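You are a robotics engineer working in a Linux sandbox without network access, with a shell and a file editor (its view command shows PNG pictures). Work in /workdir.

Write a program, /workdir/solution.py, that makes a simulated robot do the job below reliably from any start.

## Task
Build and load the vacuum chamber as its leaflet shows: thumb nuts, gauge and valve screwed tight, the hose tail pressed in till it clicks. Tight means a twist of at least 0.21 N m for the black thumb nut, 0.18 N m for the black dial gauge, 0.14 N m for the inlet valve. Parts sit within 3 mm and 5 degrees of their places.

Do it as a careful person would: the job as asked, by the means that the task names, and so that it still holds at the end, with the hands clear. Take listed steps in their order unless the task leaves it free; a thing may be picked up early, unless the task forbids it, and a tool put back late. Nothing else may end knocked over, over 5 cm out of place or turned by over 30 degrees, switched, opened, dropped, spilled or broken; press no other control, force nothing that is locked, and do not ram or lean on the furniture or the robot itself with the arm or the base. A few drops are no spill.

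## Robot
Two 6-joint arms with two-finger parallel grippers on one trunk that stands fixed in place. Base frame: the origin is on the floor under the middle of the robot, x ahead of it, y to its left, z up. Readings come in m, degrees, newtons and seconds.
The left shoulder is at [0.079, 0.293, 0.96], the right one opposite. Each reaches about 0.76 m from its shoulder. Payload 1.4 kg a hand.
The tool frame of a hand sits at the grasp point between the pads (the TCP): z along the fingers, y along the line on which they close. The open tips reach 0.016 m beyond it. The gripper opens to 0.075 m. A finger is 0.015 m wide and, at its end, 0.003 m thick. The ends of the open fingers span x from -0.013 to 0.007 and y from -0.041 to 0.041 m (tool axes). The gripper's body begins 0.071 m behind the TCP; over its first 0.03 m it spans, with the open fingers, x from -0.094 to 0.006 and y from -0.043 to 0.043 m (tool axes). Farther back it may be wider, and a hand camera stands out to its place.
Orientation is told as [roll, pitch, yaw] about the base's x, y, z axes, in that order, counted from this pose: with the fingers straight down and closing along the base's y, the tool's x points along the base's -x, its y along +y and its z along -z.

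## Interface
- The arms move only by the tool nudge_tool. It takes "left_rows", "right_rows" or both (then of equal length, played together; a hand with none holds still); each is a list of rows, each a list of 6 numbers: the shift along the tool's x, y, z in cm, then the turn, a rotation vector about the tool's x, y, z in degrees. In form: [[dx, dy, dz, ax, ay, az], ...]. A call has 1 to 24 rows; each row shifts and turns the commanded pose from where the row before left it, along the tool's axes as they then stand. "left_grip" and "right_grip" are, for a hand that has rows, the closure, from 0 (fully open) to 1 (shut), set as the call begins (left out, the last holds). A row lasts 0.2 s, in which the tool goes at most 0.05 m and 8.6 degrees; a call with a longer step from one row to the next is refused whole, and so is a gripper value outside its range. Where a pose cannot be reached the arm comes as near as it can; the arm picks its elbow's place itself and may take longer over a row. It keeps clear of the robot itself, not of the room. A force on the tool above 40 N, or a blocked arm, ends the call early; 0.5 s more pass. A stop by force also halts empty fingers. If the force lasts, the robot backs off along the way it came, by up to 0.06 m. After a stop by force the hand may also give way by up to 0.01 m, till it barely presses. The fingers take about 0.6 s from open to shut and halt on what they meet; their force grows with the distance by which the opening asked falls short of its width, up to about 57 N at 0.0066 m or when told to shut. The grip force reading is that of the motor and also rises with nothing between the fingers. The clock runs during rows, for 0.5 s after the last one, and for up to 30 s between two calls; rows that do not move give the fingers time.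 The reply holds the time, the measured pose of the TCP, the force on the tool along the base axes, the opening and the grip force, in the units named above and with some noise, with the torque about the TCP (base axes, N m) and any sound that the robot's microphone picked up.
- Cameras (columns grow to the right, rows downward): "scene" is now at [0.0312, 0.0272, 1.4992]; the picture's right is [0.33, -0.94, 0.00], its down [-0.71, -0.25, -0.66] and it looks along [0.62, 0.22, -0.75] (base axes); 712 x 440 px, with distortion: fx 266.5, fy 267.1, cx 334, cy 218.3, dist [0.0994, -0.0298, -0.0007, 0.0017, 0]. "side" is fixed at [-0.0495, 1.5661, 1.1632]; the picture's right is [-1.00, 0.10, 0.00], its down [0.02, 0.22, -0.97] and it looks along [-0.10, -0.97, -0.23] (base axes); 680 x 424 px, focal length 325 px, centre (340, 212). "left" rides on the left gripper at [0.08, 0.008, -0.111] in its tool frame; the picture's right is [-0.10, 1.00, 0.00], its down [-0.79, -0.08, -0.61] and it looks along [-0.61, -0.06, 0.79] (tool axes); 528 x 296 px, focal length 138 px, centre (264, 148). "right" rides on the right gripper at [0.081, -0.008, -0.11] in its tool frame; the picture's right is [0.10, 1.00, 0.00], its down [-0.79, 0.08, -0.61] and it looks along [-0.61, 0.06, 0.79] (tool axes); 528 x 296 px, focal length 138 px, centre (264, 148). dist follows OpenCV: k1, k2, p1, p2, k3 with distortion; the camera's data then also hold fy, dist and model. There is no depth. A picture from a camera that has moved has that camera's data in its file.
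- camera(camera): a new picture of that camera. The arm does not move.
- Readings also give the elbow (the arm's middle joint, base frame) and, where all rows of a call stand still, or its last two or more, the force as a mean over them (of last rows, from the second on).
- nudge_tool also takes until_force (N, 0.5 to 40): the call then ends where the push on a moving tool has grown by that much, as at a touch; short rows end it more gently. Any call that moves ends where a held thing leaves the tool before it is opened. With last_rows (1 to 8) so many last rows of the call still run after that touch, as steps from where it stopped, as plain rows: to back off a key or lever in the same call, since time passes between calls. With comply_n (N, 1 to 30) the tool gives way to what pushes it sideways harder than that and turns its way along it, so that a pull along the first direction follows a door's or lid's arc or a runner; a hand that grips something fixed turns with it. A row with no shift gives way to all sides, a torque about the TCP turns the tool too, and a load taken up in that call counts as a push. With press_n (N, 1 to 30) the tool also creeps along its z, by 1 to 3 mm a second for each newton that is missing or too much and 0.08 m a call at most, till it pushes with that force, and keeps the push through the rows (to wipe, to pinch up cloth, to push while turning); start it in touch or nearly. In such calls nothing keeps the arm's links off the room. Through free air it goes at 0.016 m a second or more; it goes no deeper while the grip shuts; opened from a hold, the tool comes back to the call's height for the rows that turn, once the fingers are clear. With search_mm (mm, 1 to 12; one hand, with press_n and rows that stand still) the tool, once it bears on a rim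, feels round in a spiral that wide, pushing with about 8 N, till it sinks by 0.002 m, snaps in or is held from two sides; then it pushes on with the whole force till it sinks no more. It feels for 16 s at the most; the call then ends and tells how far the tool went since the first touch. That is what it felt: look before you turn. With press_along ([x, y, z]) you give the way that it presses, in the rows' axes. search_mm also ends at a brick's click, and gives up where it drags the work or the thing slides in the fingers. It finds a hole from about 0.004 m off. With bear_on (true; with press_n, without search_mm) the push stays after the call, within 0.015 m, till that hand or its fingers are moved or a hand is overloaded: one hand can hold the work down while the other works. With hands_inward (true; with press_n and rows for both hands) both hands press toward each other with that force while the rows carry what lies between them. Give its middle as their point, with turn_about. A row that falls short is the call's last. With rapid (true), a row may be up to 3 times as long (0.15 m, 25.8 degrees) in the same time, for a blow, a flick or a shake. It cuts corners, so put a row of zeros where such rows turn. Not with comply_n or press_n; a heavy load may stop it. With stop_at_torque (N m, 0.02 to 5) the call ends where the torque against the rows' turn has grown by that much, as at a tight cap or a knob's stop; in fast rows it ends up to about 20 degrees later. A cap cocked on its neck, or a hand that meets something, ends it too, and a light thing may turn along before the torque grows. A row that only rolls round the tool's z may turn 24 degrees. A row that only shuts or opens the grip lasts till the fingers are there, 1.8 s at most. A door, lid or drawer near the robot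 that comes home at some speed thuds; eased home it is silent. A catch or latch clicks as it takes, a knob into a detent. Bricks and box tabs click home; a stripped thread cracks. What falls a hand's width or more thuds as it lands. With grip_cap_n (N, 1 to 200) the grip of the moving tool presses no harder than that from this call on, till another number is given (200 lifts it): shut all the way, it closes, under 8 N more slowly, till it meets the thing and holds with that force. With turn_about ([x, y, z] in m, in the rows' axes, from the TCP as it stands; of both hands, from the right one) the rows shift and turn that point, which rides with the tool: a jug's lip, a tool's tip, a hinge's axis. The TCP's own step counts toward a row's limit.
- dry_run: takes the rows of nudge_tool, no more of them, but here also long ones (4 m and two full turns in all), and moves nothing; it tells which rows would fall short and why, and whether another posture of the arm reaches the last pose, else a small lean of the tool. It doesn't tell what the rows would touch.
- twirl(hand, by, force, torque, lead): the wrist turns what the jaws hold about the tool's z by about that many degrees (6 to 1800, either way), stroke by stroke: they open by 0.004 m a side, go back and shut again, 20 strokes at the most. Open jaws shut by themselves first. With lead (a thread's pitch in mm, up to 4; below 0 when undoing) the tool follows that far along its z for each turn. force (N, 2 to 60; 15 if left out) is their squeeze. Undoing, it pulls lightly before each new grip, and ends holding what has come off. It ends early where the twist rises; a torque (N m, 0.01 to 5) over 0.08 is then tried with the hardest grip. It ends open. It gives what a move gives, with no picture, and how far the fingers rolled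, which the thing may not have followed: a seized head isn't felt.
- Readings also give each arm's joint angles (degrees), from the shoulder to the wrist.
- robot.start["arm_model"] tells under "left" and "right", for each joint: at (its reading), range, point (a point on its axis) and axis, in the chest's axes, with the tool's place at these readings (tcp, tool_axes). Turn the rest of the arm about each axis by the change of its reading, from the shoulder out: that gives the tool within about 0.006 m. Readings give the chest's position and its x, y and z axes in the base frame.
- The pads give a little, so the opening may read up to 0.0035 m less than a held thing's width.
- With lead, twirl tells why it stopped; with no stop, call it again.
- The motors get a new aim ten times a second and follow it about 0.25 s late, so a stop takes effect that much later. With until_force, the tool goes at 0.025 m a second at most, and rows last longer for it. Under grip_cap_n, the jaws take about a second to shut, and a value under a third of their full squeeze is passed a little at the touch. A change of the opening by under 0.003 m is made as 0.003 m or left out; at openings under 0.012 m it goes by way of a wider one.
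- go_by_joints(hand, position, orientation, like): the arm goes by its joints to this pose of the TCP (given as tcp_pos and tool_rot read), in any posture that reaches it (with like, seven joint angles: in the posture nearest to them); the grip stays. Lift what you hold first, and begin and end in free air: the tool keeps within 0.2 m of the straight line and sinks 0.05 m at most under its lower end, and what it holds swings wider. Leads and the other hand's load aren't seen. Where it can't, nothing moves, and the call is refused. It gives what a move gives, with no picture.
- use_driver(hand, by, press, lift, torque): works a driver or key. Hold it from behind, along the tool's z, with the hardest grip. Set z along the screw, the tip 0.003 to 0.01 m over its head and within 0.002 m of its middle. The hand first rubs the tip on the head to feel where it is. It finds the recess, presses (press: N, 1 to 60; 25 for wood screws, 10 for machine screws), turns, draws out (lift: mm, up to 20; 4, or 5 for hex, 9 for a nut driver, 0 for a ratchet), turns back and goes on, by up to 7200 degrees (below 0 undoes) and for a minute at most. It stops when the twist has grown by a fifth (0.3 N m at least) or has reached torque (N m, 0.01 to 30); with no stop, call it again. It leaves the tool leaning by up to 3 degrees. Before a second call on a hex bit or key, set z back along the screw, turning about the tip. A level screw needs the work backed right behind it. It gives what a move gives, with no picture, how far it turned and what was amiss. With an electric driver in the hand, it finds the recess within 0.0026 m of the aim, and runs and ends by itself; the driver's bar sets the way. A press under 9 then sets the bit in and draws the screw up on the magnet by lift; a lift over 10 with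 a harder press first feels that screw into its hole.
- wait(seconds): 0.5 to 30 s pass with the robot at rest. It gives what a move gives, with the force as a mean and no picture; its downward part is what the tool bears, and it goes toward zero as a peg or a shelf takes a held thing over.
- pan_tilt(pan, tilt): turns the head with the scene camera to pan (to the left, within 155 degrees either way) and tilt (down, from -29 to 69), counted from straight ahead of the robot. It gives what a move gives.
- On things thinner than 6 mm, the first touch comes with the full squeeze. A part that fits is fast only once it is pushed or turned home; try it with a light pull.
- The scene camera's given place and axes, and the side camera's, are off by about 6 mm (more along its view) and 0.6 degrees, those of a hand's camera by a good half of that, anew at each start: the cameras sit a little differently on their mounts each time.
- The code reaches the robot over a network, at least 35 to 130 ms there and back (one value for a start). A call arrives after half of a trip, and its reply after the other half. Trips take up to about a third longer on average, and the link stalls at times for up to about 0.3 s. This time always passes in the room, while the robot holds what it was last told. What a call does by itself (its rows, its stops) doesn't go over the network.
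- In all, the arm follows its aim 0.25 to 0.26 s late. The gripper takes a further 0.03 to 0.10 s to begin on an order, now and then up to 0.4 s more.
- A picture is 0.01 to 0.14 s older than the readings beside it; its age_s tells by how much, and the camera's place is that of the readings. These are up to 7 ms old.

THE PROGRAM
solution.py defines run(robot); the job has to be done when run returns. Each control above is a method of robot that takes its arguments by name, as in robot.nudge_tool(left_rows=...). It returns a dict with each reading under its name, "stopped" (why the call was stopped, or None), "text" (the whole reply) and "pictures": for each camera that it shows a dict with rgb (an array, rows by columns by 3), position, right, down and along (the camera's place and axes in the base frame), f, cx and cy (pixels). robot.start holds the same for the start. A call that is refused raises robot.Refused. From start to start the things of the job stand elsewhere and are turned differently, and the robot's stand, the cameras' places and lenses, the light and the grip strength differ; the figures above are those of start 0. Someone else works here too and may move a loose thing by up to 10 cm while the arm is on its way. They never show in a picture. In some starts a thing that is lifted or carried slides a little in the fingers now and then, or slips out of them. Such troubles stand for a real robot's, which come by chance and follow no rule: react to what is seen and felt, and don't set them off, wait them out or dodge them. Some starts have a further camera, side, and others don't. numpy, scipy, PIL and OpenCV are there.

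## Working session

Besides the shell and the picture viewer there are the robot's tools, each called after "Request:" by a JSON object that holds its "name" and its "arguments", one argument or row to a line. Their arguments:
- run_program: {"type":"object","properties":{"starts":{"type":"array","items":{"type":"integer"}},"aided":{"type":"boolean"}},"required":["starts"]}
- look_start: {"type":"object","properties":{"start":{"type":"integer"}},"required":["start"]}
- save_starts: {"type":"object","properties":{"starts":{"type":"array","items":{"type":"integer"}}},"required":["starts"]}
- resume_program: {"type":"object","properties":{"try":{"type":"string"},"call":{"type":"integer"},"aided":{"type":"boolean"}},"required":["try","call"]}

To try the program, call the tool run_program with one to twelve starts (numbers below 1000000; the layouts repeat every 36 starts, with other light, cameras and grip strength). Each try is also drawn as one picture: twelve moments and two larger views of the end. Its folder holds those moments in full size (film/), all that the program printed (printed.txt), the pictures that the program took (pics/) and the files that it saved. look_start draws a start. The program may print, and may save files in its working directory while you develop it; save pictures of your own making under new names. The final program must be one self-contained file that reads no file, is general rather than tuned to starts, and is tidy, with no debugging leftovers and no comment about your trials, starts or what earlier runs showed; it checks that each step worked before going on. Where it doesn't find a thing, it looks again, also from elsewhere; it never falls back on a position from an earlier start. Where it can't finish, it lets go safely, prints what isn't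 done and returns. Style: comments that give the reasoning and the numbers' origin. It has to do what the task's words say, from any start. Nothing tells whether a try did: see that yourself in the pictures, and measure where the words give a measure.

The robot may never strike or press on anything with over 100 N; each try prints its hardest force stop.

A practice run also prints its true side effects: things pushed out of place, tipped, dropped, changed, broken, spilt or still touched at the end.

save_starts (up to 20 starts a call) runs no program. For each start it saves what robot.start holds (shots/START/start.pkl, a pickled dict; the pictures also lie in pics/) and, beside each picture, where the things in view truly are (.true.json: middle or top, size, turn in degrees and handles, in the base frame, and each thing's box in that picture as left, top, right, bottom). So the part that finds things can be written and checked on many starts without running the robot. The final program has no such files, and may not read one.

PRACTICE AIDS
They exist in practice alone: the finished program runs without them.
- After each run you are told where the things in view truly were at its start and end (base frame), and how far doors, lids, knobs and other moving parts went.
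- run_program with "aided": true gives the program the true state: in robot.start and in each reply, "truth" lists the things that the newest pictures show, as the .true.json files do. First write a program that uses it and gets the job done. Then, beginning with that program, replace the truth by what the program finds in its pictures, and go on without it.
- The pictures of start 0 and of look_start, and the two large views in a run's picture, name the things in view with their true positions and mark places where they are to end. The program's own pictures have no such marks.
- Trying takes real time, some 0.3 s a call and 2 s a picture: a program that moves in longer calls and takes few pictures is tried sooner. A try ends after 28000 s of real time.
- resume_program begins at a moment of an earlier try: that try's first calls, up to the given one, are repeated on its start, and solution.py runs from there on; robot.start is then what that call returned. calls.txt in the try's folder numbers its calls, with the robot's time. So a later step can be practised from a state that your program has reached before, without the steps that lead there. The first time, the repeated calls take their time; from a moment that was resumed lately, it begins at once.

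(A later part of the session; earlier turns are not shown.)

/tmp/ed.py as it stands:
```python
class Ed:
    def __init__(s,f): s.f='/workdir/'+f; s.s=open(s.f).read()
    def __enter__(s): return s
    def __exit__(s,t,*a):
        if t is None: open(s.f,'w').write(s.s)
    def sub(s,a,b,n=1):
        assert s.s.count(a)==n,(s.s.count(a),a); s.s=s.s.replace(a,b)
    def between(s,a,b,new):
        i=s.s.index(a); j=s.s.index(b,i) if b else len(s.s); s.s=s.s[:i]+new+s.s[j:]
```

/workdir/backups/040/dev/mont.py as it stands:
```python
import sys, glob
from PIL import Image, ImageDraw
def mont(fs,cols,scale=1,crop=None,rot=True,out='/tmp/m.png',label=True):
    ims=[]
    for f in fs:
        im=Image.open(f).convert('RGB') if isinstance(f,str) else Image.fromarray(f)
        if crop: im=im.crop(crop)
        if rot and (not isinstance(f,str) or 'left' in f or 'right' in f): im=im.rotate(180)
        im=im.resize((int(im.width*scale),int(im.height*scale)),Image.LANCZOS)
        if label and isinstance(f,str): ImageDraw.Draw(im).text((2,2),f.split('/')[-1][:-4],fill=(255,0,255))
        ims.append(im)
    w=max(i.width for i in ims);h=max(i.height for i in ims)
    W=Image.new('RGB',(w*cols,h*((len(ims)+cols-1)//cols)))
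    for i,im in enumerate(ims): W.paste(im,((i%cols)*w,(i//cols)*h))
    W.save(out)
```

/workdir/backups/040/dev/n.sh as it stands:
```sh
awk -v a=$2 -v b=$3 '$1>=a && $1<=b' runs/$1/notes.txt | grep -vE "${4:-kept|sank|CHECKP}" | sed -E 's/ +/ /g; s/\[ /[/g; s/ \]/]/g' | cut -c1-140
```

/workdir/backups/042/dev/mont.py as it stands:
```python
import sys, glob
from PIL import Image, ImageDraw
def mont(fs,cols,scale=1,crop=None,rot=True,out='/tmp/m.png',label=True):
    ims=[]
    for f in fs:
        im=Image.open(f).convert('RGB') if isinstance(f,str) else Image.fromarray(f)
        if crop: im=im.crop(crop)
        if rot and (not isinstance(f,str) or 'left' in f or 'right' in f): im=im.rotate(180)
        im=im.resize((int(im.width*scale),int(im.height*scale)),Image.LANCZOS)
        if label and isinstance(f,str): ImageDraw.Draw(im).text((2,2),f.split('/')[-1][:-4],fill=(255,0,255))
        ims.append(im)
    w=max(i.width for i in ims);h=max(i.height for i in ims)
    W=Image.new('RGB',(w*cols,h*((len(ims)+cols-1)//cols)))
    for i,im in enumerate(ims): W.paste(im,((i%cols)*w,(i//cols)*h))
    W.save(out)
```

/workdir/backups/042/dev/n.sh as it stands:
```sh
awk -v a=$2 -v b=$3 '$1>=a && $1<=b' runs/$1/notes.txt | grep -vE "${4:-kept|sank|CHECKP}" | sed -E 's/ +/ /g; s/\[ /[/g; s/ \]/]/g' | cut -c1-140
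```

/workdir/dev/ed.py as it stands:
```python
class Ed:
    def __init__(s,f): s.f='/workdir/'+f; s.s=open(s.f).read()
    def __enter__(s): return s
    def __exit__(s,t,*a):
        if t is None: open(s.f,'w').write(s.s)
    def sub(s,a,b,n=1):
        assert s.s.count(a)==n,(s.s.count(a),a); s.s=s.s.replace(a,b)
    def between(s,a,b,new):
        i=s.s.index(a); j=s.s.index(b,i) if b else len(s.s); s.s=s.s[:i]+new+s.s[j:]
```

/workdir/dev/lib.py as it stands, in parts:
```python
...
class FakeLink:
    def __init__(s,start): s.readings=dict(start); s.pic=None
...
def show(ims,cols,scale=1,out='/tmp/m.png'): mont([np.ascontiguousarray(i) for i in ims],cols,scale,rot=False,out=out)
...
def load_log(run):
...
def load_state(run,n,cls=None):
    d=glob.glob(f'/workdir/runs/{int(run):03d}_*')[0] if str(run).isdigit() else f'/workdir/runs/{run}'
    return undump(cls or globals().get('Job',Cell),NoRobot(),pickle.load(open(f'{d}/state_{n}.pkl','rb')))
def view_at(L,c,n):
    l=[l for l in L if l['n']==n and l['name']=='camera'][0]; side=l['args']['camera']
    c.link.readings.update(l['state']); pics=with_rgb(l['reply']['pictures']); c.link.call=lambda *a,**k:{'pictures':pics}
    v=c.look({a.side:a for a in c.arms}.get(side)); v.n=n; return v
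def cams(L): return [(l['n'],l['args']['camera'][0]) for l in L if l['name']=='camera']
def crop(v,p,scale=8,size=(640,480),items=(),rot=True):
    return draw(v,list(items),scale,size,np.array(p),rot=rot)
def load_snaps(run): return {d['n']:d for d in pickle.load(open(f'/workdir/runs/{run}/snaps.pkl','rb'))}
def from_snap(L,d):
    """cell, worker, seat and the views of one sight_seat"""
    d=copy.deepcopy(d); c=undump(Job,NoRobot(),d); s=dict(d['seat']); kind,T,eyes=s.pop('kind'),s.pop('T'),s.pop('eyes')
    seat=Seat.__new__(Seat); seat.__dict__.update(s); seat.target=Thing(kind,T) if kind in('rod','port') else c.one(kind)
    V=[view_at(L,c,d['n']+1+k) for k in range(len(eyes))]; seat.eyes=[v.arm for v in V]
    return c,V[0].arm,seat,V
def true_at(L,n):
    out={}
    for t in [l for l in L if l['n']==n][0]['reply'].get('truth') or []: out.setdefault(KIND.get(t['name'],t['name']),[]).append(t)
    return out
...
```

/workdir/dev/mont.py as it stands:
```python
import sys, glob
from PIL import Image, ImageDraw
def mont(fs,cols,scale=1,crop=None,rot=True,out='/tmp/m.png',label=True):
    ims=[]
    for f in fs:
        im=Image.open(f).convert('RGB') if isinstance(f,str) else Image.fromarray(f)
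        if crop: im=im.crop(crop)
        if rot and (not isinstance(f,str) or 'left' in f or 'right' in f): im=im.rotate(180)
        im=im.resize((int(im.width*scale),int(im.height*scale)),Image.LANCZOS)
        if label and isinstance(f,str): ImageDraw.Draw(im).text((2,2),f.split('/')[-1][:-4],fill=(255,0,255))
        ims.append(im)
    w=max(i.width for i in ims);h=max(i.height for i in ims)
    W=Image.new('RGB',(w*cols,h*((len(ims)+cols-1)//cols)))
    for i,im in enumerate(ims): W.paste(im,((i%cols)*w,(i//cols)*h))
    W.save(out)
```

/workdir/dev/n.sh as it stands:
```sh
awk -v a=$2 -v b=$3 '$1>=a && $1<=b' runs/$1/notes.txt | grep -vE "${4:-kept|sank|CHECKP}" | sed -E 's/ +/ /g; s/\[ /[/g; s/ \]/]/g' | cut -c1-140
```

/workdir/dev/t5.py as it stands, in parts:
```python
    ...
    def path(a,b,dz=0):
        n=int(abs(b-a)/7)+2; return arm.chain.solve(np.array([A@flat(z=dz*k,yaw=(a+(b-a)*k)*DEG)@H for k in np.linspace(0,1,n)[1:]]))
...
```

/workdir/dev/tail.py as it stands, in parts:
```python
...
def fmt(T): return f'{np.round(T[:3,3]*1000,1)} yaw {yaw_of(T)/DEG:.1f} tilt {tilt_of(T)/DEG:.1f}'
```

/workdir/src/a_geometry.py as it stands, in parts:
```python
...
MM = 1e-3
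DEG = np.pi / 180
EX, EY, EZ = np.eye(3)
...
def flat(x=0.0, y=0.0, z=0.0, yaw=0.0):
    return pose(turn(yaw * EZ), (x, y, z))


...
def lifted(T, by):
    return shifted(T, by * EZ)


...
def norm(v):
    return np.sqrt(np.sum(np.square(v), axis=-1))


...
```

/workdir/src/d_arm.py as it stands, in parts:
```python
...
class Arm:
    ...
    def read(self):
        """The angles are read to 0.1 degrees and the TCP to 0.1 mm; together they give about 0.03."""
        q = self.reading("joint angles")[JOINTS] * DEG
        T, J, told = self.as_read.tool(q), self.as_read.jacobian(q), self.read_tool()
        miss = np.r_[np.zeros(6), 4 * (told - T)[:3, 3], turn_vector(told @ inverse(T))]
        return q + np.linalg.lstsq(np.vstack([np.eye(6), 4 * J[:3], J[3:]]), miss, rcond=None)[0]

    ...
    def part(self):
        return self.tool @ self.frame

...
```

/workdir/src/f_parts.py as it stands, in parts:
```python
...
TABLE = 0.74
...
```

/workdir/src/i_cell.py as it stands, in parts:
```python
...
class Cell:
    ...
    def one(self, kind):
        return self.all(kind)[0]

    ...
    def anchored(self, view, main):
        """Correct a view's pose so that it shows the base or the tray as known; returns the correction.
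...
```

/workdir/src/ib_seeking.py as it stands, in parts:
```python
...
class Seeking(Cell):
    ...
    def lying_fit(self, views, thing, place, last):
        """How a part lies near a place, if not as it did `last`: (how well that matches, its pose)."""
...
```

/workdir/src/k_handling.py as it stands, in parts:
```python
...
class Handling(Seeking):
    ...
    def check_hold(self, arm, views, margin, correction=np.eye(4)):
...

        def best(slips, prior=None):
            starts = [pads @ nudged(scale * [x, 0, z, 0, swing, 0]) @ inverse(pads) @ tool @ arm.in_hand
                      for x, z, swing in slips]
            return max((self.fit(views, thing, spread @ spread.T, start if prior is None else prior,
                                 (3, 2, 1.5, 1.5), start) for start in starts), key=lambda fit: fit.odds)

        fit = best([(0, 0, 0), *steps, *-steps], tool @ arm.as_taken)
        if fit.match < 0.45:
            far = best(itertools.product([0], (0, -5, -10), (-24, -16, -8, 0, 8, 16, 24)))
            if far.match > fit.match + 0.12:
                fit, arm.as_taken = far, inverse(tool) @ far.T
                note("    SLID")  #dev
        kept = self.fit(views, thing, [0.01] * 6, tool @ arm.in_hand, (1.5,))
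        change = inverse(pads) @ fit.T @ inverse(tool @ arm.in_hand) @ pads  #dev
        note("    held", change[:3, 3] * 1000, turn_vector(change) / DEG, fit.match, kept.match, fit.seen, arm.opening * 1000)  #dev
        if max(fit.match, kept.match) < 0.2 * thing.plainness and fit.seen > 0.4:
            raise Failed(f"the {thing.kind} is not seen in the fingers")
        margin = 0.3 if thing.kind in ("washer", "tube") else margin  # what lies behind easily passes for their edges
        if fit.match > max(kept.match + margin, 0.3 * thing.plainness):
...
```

```bash
cd /workdir && cat > /tmp/a.py <<'E'
exec(open('/workdir/dev/lib.py').read())
import time,re
for run,n in (('042_start43',128),('042_start36',68),('042_start38',106),('042_start59',86)):
    L=load_log(run); ns=sorted(int(re.findall(r'state_(\d+)',f)[0]) for f in glob.glob(f'/workdir/runs/{run}/state_*')); c=load_state(run,min(k for k in ns if k>=n))
    V=[view_at(L,c,k) for k,s in cams(L) if k<=n][-2:]; base=c.one('base'); t0=time.time()
    starts = (base.T @ flat(x * MM, y * MM, 0, yaw * DEG) for x, y, yaw in itertools.product(*[(0, -12, 12)] * 2, (0, -8, 8)))
    fits = [c.fit(V, base, (6, 6, 1, 0.3, 0.3, 3), T, (5, 4, 3, 2, 1.5, 1.5)) for T in starts]
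    fit = max(fits, key=lambda fit: fit.match + 0.05 * (fit is fits[0])); t=true_at(L,n)['base'][0]
    print(run,fmt(fit.T),round(fit.match,2),t['centre'],t['yaw'],np.round(sorted(f.match for f in fits)[::-3],2),round(time.time()-t0,1))
# tilted lid
run='042_start38'; L=load_log(run); c=load_state(run,413); lid=c.one('lid'); c.arms[1].held=None; lid.__init__('lid',flat(.6472,-.0637,.752,-120*DEG))
V=[view_at(L,c,n) for n in (406,408)]
m,T=c.lying_fit(V,lid,np.r_[lid.T[:2,3],TABLE],lid.T); print(m,fmt(T))
E
python /tmp/a.py; bash dev/n.sh 042_start57 195 335 "stops so|jogged|sank|anchor" | cut -c1-150 | head -60
```

```text
042_start43 [466.6  68.3 742.9] yaw -89.3 tilt 0.5 0.81 [0.466, 0.07, 0.82] -89.0 [0.81 0.79 0.51 0.36 0.26 0.24 0.23 0.21 0.2 ] 3.3
042_start36 [412.7  82.  740.4] yaw -80.9 tilt 0.6 0.64 [0.415, 0.081, 0.82] -81.0 [0.64 0.41 0.36 0.34 0.29 0.28 0.28 0.27 0.23] 3.6
042_start38 [461.8  93.2 743.5] yaw 178.6 tilt 1.0 0.76 [0.463, 0.094, 0.82] 179.0 [0.76 0.46 0.43 0.37 0.33 0.3  0.27 0.26 0.23] 3.6
042_start59 [417.   84.6 741.5] yaw -91.2 tilt 0.5 0.66 [0.418, 0.084, 0.82] -91.0 [0.66 0.44 0.42 0.35 0.3  0.28 0.26 0.24 0.23] 3.5
0.9738885876446752 [646.3 -61.7 753.1] yaw -118.9 tilt 7.0
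 205 target [0.81 0.92 0.45] 0.68 0.91
 205 held [0.12 -0.05 -0.48] [0.04 0.23 -0.16] 0.69 0.67 0.80 18.60
 205 miss [-0.59 -1.51] 0.04 askew 1.28 above 16.96
 217 target [0.86 0.88 0.48] 0.70 0.87
 217 held [-0.17 -0.01 0.26] [-0.05 0.16 -0.1] 0.71 0.67 0.80 18.60
 217 miss [-0.93 -1.56] 0.16 askew 1.13 above 17.01
 229 target [0.91 1.01 0.54] 0.66 0.91
 229 held [0.12 0.03 -2.48] [-0.1 0.27 0.01] 0.69 0.69 0.81 18.60
 229 miss [-2.07 -2.22] 0.18 askew 1.06 above 14.55
 239 FAILED the blank does not come to rest over its seat
 239 CHECKPOINT failed blank wall 642 clock 434.70
 244 watch 5.11 True [-136.04 119.54 92.17]
 245 target [0.17 0.35 0.04] 0.81 0.68
 245 held [0.45 0.05 0.61] [0.05 1.22 0.48] 0.88 0.86 0.66 18.60
 246 CHECKPOINT over blank wall 661 clock 449.90
 248 target [-0.07 -0.04 0.16] 0.72 0.84
 248 held [0.06 -0.03 -0.4] [-0.01 -0.06 0.08] 0.67 0.67 0.74 18.60
 248 miss [2.2 -0.84] -0.42 askew 0.15 above 13.68
 260 target [-0.04 -0.08 0.12] 0.73 0.84
 260 held [0.01 0.02 0.07] [0.02 0.03 0.04] 0.70 0.69 0.73 18.60
 260 miss [2.2 -0.91] -0.18 askew 0.20 above 13.69
 272 target [-0.12 0.01 0.17] 0.72 0.84
 272 held [-0.34 0.03 -0.71] [0.06 -0.21 0.08] 0.69 0.62 0.73 18.60
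 272 miss [1.91 -1.37] -0.11 askew 0.42 above 12.92
 284 target [-0.05 -0.01 0.04] 0.73 0.83
 284 held [0.22 -0.1 3.31] [0.03 0.23 -0.24] 0.73 0.68 0.71 18.60
 284 miss [2.92 -0.83] 0.04 askew 0.57 above 16.42
 296 target [-0.08 -0.03 0.06] 0.70 0.87
 296 held [-0.39 0.11 0.78] [-0.01 0.02 0.39] 0.73 0.54 0.71 18.60
 296 miss [3.11 -0.84] -0.30 askew 0.66 above 17.06
 308 target [-0.08 -0.03 0.08] 0.70 0.87
 308 held [0.08 0.01 -0.47] [0.03 0.07 0.] 0.72 0.70 0.71 18.60
 308 miss [2.97 -1.43] -0.34 askew 0.71 above 16.54
 320 target [-0.11 -0. 0.15] 0.71 0.86
 320 held [-0.07 -0.04 0.28] [0.03 0.2 -0.01] 0.72 0.70 0.71 18.60
 320 miss [2.82 -1.75] -0.06 askew 0.79 above 16.65
 330 FAILED the blank does not come to rest over its seat
 330 CHECKPOINT failed blank wall 842 clock 557.50
```

```bash
cd /workdir && bash dev/n.sh 042_start57 95 175 "stops so|jogged|sank|anchor|target|held" | cut -c1-150 | head -40;  bash dev/n.sh 042_start57 246 262 "stops so|anchor|target|held" | cut -c1-150; bash dev/n.sh 042_start57 330 400 "stops so|jogged|sank|anchor|target|held" | cut -c1-150 | head -24; cat > /tmp/a.py <<'E'
exec(open('/workdir/dev/lib.py').read())
run='042_start57'; L=load_log(run); S=load_snaps(run); ims=[]
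for n in (203,246):
    c,arm,seat,V=from_snap(L,S[n])
    for v in V: ims.append(crop(v,arm.part[:3,3]+.04*EZ,3,(760,560)))
    tr=true_at(L,n+2); print([(t['centre'],t['tilt']) for t in tr['blank']],tr['cradle'][0]['centre'],tr['base'][0]['centre'],tr['base'][0]['yaw'],fmt(arm.tool), arm.q/DEG)
show(ims,2)
E
rm -f /tmp/m.png; python /tmp/a.py
```

```text
 97 SITS black gasket [0.73 0.07 0.2] [-0.03 0.24 0.] 0.80 0.52
 97 CHECKPOINT done black gasket wall 349 clock 223.60
 97 PLAN cradle left 2.75 30.00 30.00
 99 sight cradle [-0.59 -0.36 1.08] 0.21 0.88 0.88
 101 sight cradle [0.33 0.13 1.3] -0.10 0.79 0.91
 102 at grasp [-0.51 -0.25 -0.09] [-0. 0.07 -0.08]
 103 opening 29.30 15.9
 105 CHECKPOINT took cradle wall 361 clock 237.50
 107 watch 2.71 False [-155.35 -116.77 115.42]
 111 CHECKPOINT over cradle wall 380 clock 255.20
 113 miss [-0.16 0.4] -0.69 askew 0.03 above 12.31
 116 miss [0.03 0.3] -0.59 askew 0.10 above 5.80
 121 under -0.64 at [-0.1 0.06 -0.01] [-0.04 -0.45]
 124 miss [0.54 0.8] -0.27 askew 0.16 above 3.35
 130 under 5.16 at [-0.09 -0.15 -0.11] [-0.48 0.31]
 131 down [-0.07 2.11 -0.4] [0.19 0.12 0.26]
 136 SITS cradle [-0.12 0.7 1.04] [-0.35 -0.04 -0.53] 0.95 0.80
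 136 CHECKPOINT done cradle wall 415 clock 281.60
 136 PLAN blank right 1.57 30.00 20.00
 138 sight blank [0.43 -0.17 0.01] -0.01 0.95 0.80
 140 sight blank [0.26 -0.08 0.02] -0.01 0.85 0.80
 143 at grasp [-0.2 -0.18 0.48] [-0.38 0.02 -0.2]
 144 opening 19.20 60.0
 147 CHECKPOINT took blank wall 432 clock 297.10
 151 watch 4.03 False [-134.74 119.49 67.76]
 155 CHECKPOINT over blank wall 465 clock 325.70
 157 miss [1.45 -1.08] -0.06 askew 2.24 above 17.44
 169 miss [1.07 -1.26] 0.57 askew 2.01 above 17.12
 246 CHECKPOINT over blank wall 661 clock 449.90
 248 miss [2.2 -0.84] -0.42 askew 0.15 above 13.68
 249 jogged [2.2 -0.84 -0.07] [2.33 -0.96 -0.07]
 250 jogged [2.33 -0.96 -0.07] [2.62 -1.28 -0.07]
 251 jogged [2.62 -1.28 -0.07] [2.5 -1.26 -0.07]
 252 jogged [2.5 -1.26 -0.07] [2.72 -1.45 -0.05]
 253 jogged [2.72 -1.45 -0.05] [2.62 -1.37 -0.04]
 254 jogged [2.62 -1.37 -0.04] [2.61 -1.31 -0.04]
 255 sank -9.04 8.08 0.63
 256 sank -8.08 8.09 0.63
 257 sank -8.09 7.94 0.63
 258 sank -7.94 7.80 0.63
 260 miss [2.2 -0.91] -0.18 askew 0.20 above 13.69
 261 jogged [2.2 -0.91 -0.03] [1.72 -0.45 -0.02]
 262 jogged [1.72 -0.45 -0.02] [2.27 -1.16 -0.04]
 330 FAILED the blank does not come to rest over its seat
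 330 CHECKPOINT failed blank wall 842 clock 557.50
 343 PLAN blank right 1.47 30.00 20.00
 345 sight blank [-2.71 -2.78 0.83] -1.13 0.85 0.98
 347 sight blank [-0.94 -0.8 2.37] -1.01 0.82 0.98
 350 at grasp [-0.62 -0.06 -0.58] [-0.6 0.3 -0.02]
 351 opening 19.30 60.5
 353 CHECKPOINT took blank wall 882 clock 599.50
 354 watch 5.12 True [-135.87 119.55 92.02]
 356 CHECKPOINT over blank wall 895 clock 609.50
 358 miss [0.66 0.84] 0.68 askew 1.88 above 12.95
 364 miss [-0.62 0.72] 0.00 askew 1.86 above 2.50
 368 under 7.83 at [-0.24 0.09 0.02] [-3.04 -1.09]
 369 down [-0.76 -1.51 1.13] [0.11 0.14 -0.01]
 374 SITS blank [-1.09 -1.03 0.06] [-0.7 -0.6 0.55] 0.81 0.77
 374 CHECKPOINT done blank wall 924 clock 632.10
 374 PLAN blank right 1.12 24.00 20.00
 376 sight blank [0.33 -0.21 0.01] 0.00 0.92 0.80
 378 sight blank [-0.15 0.03 0.01] -0.01 0.95 0.80
 379 at grasp [-0.26 0.48 -0.13] [-0.08 0.01 -0.15]
 380 opening 19.10 59.7
 383 CHECKPOINT took blank wall 940 clock 646.80
 385 watch 4.84 False [-150.14 28.91 33.9]
 389 CHECKPOINT over blank wall 961 clock 664.00
[([0.432, 0.031, 0.813], 3), ([0.43, -0.348, 0.785], 0), ([0.427, -0.393, 0.785], 0)] [0.426, 0.003, 0.763] [0.425, 0.002, 0.82] 87.0 [430.8  30.6 866. ] yaw 81.1 tilt 148.4 [ 38.04  38.49  81.    37.59  67.7  -45.3 ]
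[([0.428, 0.031, 0.813], 2), ([0.43, -0.348, 0.785], 0), ([0.427, -0.393, 0.785], 0)] [0.426, 0.003, 0.763] [0.425, 0.002, 0.82] 87.0 [427.2  31.  866.9] yaw 81.8 tilt 149.4 [ 38.55  38.5   80.52  38.8   68.35 -45.3 ]
```

View /tmp/m.png

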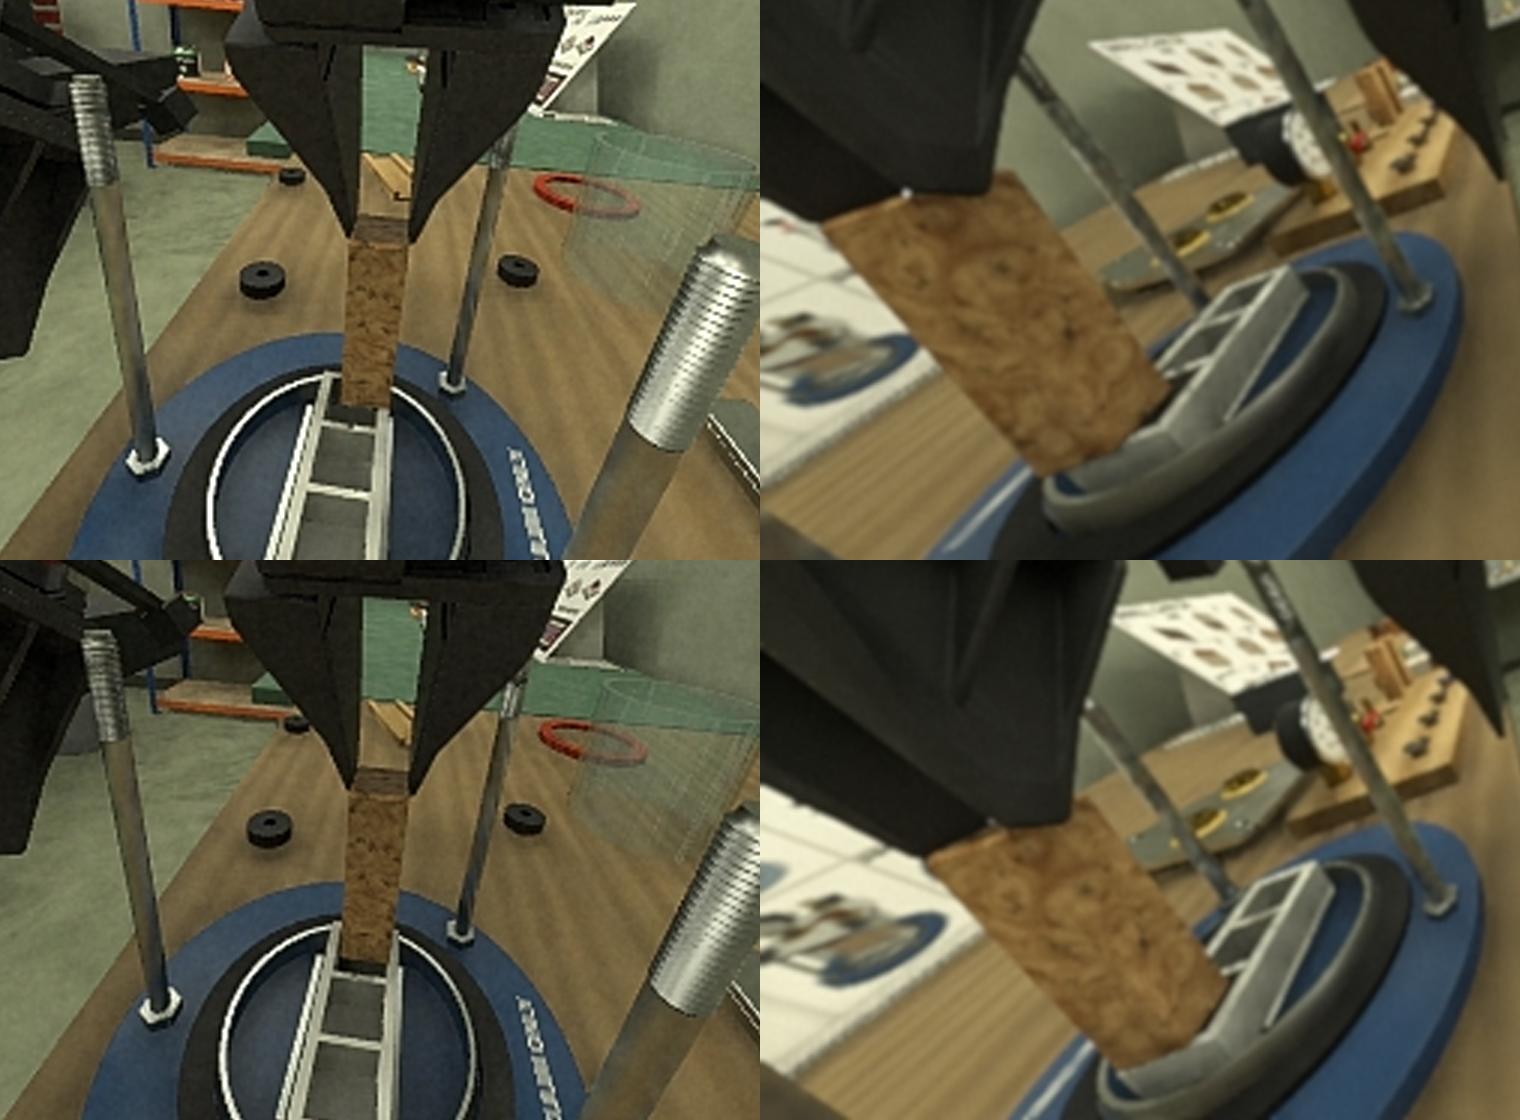

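```bash
cd /workdir && cat > dev/slid.py <<'E'
exec(open('/workdir/dev/lib.py').read())
def note(*a): pass
np.set_printoptions(precision=2)
kind=sys.argv[1]
for run in sys.argv[2:]:
    L=load_log(run); S=load_snaps(run); last=-99
    for n in sorted(S):
        if n-last<25: continue
        d=S[n]
        if len(d['seat']['eyes'])<2: continue
        c,arm,seat,V=from_snap(L,d)
        if arm.held.kind!=kind: continue
        last=n
        cor=[c.anchored(v,c.one('base')) for v in V][0]; T=cor@arm.part
        F=[c.fit(V,arm.held,(2,2,2,1.5,1.5,.7),lifted(T,z*MM),(3,2,1.5,1.5)) for z in (0,-5,-10,-15,-20)]
        print(run[-2:],n,np.array([f.match for f in F]),np.round([(f.T-T)[2,3]*1000 for f in F]))
E
python dev/slid.py blank 042_start57 042_start36 042_start49 042_start40; cat > /tmp/a.py <<'E'
exec(open('/workdir/dev/lib.py').read())
L=load_log('042_start57')
for l in L:
    if 143<=l['n']<=156:
        t=true_at(L,l['n']).get('blank',[]); p=np.array(l['state']['right_tcp_pos'])
        if t: t=min(t,key=lambda t:norm(t['centre']-p)); print(l['n'],l['name'],np.round((t['centre']-p)*1000),l['state']['right_opening'])
E
python /tmp/a.py
```

```text
57 155 [0.71 0.72 0.71 0.84 0.77] [  0.  -6. -10. -15. -17.]
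57 191 [0.71 0.71 0.72 0.85 0.75] [  0.  -5. -10. -15. -19.]
57 227 [0.7  0.69 0.71 0.82 0.81] [  0.  -6. -10. -15. -17.]
57 258 [0.7  0.68 0.86 0.77 0.72] [ -0.  -4. -12. -14. -18.]
57 294 [0.72 0.7  0.7  0.85 0.77] [  1.  -5.  -8. -15. -19.]
57 356 [0.84 0.7  0.68 0.72 0.69] [ -0.  -6. -10. -15. -20.]
57 389 [0.48 0.43 0.45 0.66 0.64] [  1.  -6. -10. -14. -20.]
57 420 [0.88 0.87 0.9  0.86 0.84] [ -0.  -4. -10. -14. -18.]
57 461 [0.67 0.56 0.51 0.56 0.53] [ -2.  -4.  -9. -16. -20.]
36 151 [0.78 0.7  0.71 0.72 0.69] [  0.  -7. -10. -18. -20.]
36 183 [0.87 0.79 0.79 0.75 0.74] [  0.  -5. -11. -16. -19.]
36 221 [0.86 0.8  0.76 0.73 0.72] [  1.  -4. -10. -16. -20.]
49 196 [0.83 0.8  0.82 0.78 0.77] [  0.  -6. -10. -14. -19.]
49 272 [0.82 0.73 0.68 0.69 0.71] [  0.  -5.  -9. -15. -20.]
49 311 [0.86 0.71 0.66 0.68 0.63] [  0.  -7. -10. -14. -20.]
40 166 [0.83 0.65 0.74 0.65 0.63] [  1.  -7.  -9. -13. -24.]
40 209 [0.5  0.54 0.55 0.46 0.45] [ -1.  -7.  -9. -16. -20.]
40 241 [0.82 0.79 0.74 0.78 0.75] [  0.  -6.  -9. -17. -21.]
143 nudge_tool [  2.   0. -36.] 0.0358
144 nudge_tool [  2.  -1. -36.] 0.0192
145 nudge_tool [  2.  -1. -36.] 0.0192
146 nudge_tool [  4.   0. -52.] 0.0186
147 camera [  4.   0. -52.] 0.0186
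148 nudge_tool [  4.   0. -52.] 0.0186
149 nudge_tool [  4.   0. -52.] 0.0186
150 nudge_tool [ -1.  -2. -53.] 0.0186
151 nudge_tool [ -1.  -1. -55.] 0.0186
152 nudge_tool [ -1.  -1. -55.] 0.0186
153 nudge_tool [ -1.  -1. -55.] 0.0186
154 camera [ -1.  -1. -55.] 0.0186
155 nudge_tool [  1.   0. -55.] 0.0186
156 camera [  1.   0. -55.] 0.0186
```

```bash
cd /workdir && cat > /tmp/a.py <<'E'
exec(open('/workdir/dev/lib.py').read())
import re
for d in sorted(glob.glob('/workdir/runs/04[02]_*')+glob.glob('/workdir/runs/03[6-9]_*')):
    run=os.path.basename(d)
    try: L=load_log(run)
    except: continue
    by={l['n']:l for l in L}; out=[]
    for m in re.finditer(r'(\d+) CHECKPOINT took blank',open(d+'/notes.txt').read()):
        n=int(m[1]); z=[]
        for k in (n-3,n):
            t=true_at(L,k).get('blank',[]); p=np.array(by[k]['state']['right_tcp_pos'])
            if t: t=min(t,key=lambda t:norm(t['centre']-p)); z.append((t['centre']-p)[2]*1000)
        if len(z)==2: out.append((n,round(z[1]-z[0]),round(by[n]['state']['right_opening']*1000,1)))
    print(run,out)
E
python /tmp/a.py; bash dev/n.sh 042_start57 380 440 "stops so|jogged|sank|anchor|target" | cut -c1-150 | head -30
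```

```text
036_start0 [(207, -1, 19.5), (419, 0, 19.5), (460, -6, 19.0)]
036_start1 [(257, 0, 19.0), (896, 0, 19.5), (1076, 0, 19.5)]
036_start3 [(231, -1, 19.3), (284, 0, 19.3), (412, 0, 19.3)]
036_start5 [(186, 0, 19.4), (379, -1, 19.4), (644, 0, 19.4), (894, -1, 19.4), (930, -1, 19.4)]
036_start6 [(150, -1, 19.5), (197, -1, 19.5), (241, 0, 19.5)]
036_start7 [(180, -1, 19.4), (220, 0, 19.6), (257, 0, 19.4)]
037_start0 [(159, 0, 19.0), (315, -1, 19.2), (455, -1, 19.2)]
037_start1 [(166, 1, 19.2), (203, 0, 19.0), (244, 0, 19.0)]
037_start10 [(242, 0, 19.0), (276, -1, 19.0), (337, -1, 19.0)]
037_start15 [(169, 0, 19.0), (201, 0, 19.0), (280, 0, 18.9)]
037_start17 [(163, 0, 19.1), (250, 1, 19.1), (292, 0, 19.1)]
037_start7 [(189, -1, 19.0), (247, 0, 19.0), (401, 0, 19.2)]
037_start8 [(178, 0, 19.2)]
038_start11 [(213, 0, 19.1), (250, 1, 19.1), (290, 0, 19.1)]
038_start12 [(145, 0, 19.1), (242, 0, 36.0), (278, 0, 19.1)]
038_start14 [(299, 0, 45.6), (341, -1, 19.2), (384, -1, 19.2)]
038_start16 [(278, -1, 19.0)]
038_start2 [(251, 0, 19.0), (292, 0, 19.0), (386, -1, 19.0)]
038_start4 [(158, 0, 19.2), (196, -1, 19.0), (228, -1, 19.0)]
038_start9 [(205, 0, 19.2), (241, 0, 19.2), (275, 0, 18.9)]
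039_start13 []
039_start14 [(338, 0, 19.2), (379, 0, 19.2), (417, -1, 19.2)]
039_start16 [(172, 0, 19.1), (201, -1, 19.0), (238, -1, 19.0)]
039_start18 [(164, 0, 19.2), (221, 0, 18.9), (261, 0, 19.2)]
039_start19 [(187, 0, 19.1), (220, 0, 19.1), (267, 0, 19.1)]
039_start20 [(212, 0, 18.8), (247, 1, 19.0), (275, 0, 19.0)]
039_start4 [(147, -1, 19.2), (183, 0, 19.0), (224, 0, 19.0)]
040_start13 [(195, 0, 19.1), (302, 0, 36.0), (338, 0, 19.2)]
040_start14 [(195, 0, 19.2), (229, 0, 19.0), (277, 0, 19.2)]
040_start16 [(159, 0, 19.1), (194, 0, 19.0), (229, 0, 19.0)]
040_start18 [(166, 0, 19.2), (202, 0, 19.2), (240, 0, 19.2)]
040_start22 [(154, 0, 19.0), (191, 0, 19.0), (240, 0, 19.0)]
040_start3 [(219, -1, 19.1), (252, 0, 19.1), (308, 0, 19.1)]
042_start36 [(143, 0, 19.0), (177, 0, 19.2), (216, -1, 18.8)]
042_start37 [(265, 0, 19.1), (315, -11, 18.9), (436, 0, 19.1)]
042_start38 [(180, 0, 19.2), (216, 0, 19.2), (251, -1, 19.2)]
042_start40 [(158, 0, 19.0), (201, 0, 19.0), (236, -1, 19.0)]
042_start43 [(217, 0, 19.0), (251, 0, 19.0), (320, -1, 19.0)]
042_start49 [(189, 1, 19.0), (266, 0, 35.9), (303, 0, 19.0)]
042_start57 [(147, -16, 18.6), (353, 0, 19.3), (383, 0, 19.1), (454, 0, 19.1)]
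042_start59 [(190, 0, 19.1), (237, 0, 19.0), (278, 0, 19.0)]
 380 opening 19.10 59.7
 383 held [-0.85 -0.05 0.86] [-0.23 -1.15 0.06] 0.93 0.77 0.66 19.10
 383 CHECKPOINT took blank wall 940 clock 646.80
 385 watch 4.84 False [-150.14 28.91 33.9]
 387 held [1.09 0.03 -0.55] [0.14 0.84 -0.02] 0.90 0.90 0.65 19.10
 389 CHECKPOINT over blank wall 961 clock 664.00
 391 held [1.98 0.28 -0.9] [0.13 1.45 0.11] 0.84 0.35 0.78 19.10
 391 miss [0.36 5.14] 0.01 askew 1.29 above 11.61
 401 held [0.11 -0.04 -3.07] [0.19 -0.01 -0.03] 0.87 0.79 0.79 19.10
 401 miss [-1.37 -1.97] 0.31 askew 0.17 above 0.16
 407 held [-0.08 -0.04 3.08] [-0.15 0.05 0.03] 0.90 0.78 0.77 19.10
 407 miss [0.35 1.6] -0.46 askew 0.46 above 9.13
 412 held [0.07 -0. -0.13] [0.23 0.01 -0.08] 0.86 0.84 0.77 19.10
 412 miss [-0.32 -0.11] -0.05 askew 0.73 above 3.83
 419 under 1.03 at [0.28 -0.73 -0.] [-0.08 -0.79]
 422 held [-0.12 0.06 -0.03] [-0.03 -0.15 0.05] 0.88 0.87 0.77 19.10
 422 miss [-0.42 0.93] 0.18 askew 0.61 above 3.69
 429 under 1.32 at [-0.19 0.32 -0.04] [-0.82 0.25]
 432 held [-0. -0.02 -0.01] [0.02 0.05 -0.12] 0.87 0.87 0.77 19.10
 432 miss [0.05 0.85] -0.31 askew 0.78 above 3.92
 438 under 6.85 at [-0.06 0.07 -0.04] [-1.39 -1.01]
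 439 down [-2.16 -1.08 -2.39] [-0.3 0.4 0.03]
```

```bash
cd /workdir && cat > /tmp/e.py <<'E'
exec(open('dev/ed.py').read())
with Ed('src/k_handling.py') as e:
    e.sub('''        if fit.match < 0.45:
            far = best(itertools.product([0], (0, -5, -10), (-24, -16, -8, 0, 8, 16, 24)))
            if far.match > fit.match + 0.12:
''','''        if fit.match < (0.8 if thing.kind == "blank" else 0.45):  # its long edges still match if it slides along them
            far = best([*itertools.product([0], (0, -5, -10), range(-24, 25, 8)), (0, -15, 0), (0, -20, 0)])
            if far.match > fit.match + 0.11:
''')
E
python /tmp/e.py; bash dev/n.sh 042_start57 1066 1150 "stops so|jogged|sank|anchor|target" | cut -c1-170 | head -40; cat > /tmp/a.py <<'E'
exec(open('/workdir/dev/lib.py').read())
run='042_start57'; L=load_log(run); last=None
for l in L:
    if 1066<=l['n']<=1150:
        t=true_at(L,l['n']).get('inlet valve')
        if t:
            s=(t[0]['centre'],t[0]['yaw'],t[0]['tilt'])
            if s!=last: print(l['n'],s)
            last=s
E
python /tmp/a.py | head -30
```

```text
1067 sight valve [-0.58 -1.06 0.01] -0.02 0.78 0.83
1069 sight valve [0.01 0.12 0.01] 0.02 0.88 0.83
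1072 at grasp [1.16 0.67 1.03] [-0.01 -0.12 0.3]
1073 opening 17.10 35.0
1076 held [0.14 0.23 -0.45] [0.07 0.6 -0.01] 0.72 0.74 0.70 17.10
1076 CHECKPOINT took valve wall 3583 clock 2056.60
1077 ~ stopped in row 5 (right hand): the held thing left the tool; the commanded pose is now the measured one
1077 FAILED the right arm was stopped: stopped in row 5 (right hand): the held thing left the tool; the commanded pose is now the measured o
1077 CHECKPOINT failed valve wall 3585 clock 2058.90
1083 watch 4.44 False [-14.17 -114.98 130.1]
1085 watch 4.15 False [-109.35 46.13 121.74]
1087 inspected valve [398.03 -209.11 758.45] 0.78 [401.5 -215.8 778.8] yaw -108.8 tilt 97.0
1087 PLAN valve left 4.36 52.00 19.00
1091 sight valve [2.87 -4.71 -0.33] 4.25 0.39 0.75
1093 sight valve [-8.32 2.35 0.08] 2.34 0.40 0.78
1102 at grasp [-0.16 0.08 0.3] [0.77 3.45 -4.53]
1103 opening 0.00 0.1
1103 FAILED the fingers closed to 0.0 mm on the valve
1103 CHECKPOINT failed valve wall 3644 clock 2121.50
1109 watch 4.33 False [22.17 -96.46 149.47]
1112 watch 4.41 False [-80.07 94.85 118.29]
1115 inspected valve [380.93 -214.04 758.45] 1.00 [412. -224.3 769.2] yaw -106.5 tilt 60.1
1115 PLAN valve right 2.43 24.00 19.00
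1117 sight valve [0.16 -0.78 -0.03] -0.09 0.80 0.81
1119 sight valve [-0.48 0.48 0.04] -0.07 0.80 0.82
1120 at grasp [-0.23 0.76 0.09] [0.03 0.18 0.19]
1121 opening 18.10 31.9
1123 held [-1.05 0.58 0.11] [-1.14 -1.51 -0.9] 0.87 0.69 0.62 18.10
1123 CHECKPOINT took valve wall 3695 clock 2176.60
1125 watch 5.14 False [-19.99 126.76 49.15]
1128 held [-0.95 -0.84 -0.95] [1.41 -1.46 -0.66] 0.78 0.71 0.59 18.10
1129 CHECKPOINT over valve wall 3716 clock 2195.80
1131 held [-0.27 0.01 -0.5] [-1.12 0.23 -0.52] 0.49 0.36 0.84 18.10
1131 miss [1.19 -1.78] 0.01 askew 1.21 above 13.27
1137 held [-0.37 -1.51 0.59] [2.02 -1.1 -0.85] 0.48 0.38 0.70 18.10
1137 miss [0.41 -0.1] -0.01 askew 1.59 above 6.75
1141 under 4.10 at [0.04 0.15 0.] [-0.34 -0.38]
1142 down [1.03 -1.76 1.02] [-0.05 -0.17 -0.13]
1147 SITS valve [-0.13 -0.49 0.04] [0.83 0.5 -0.72] 0.51 0.71
1147 CHECKPOINT done valve wall 3756 clock 2216.90
```

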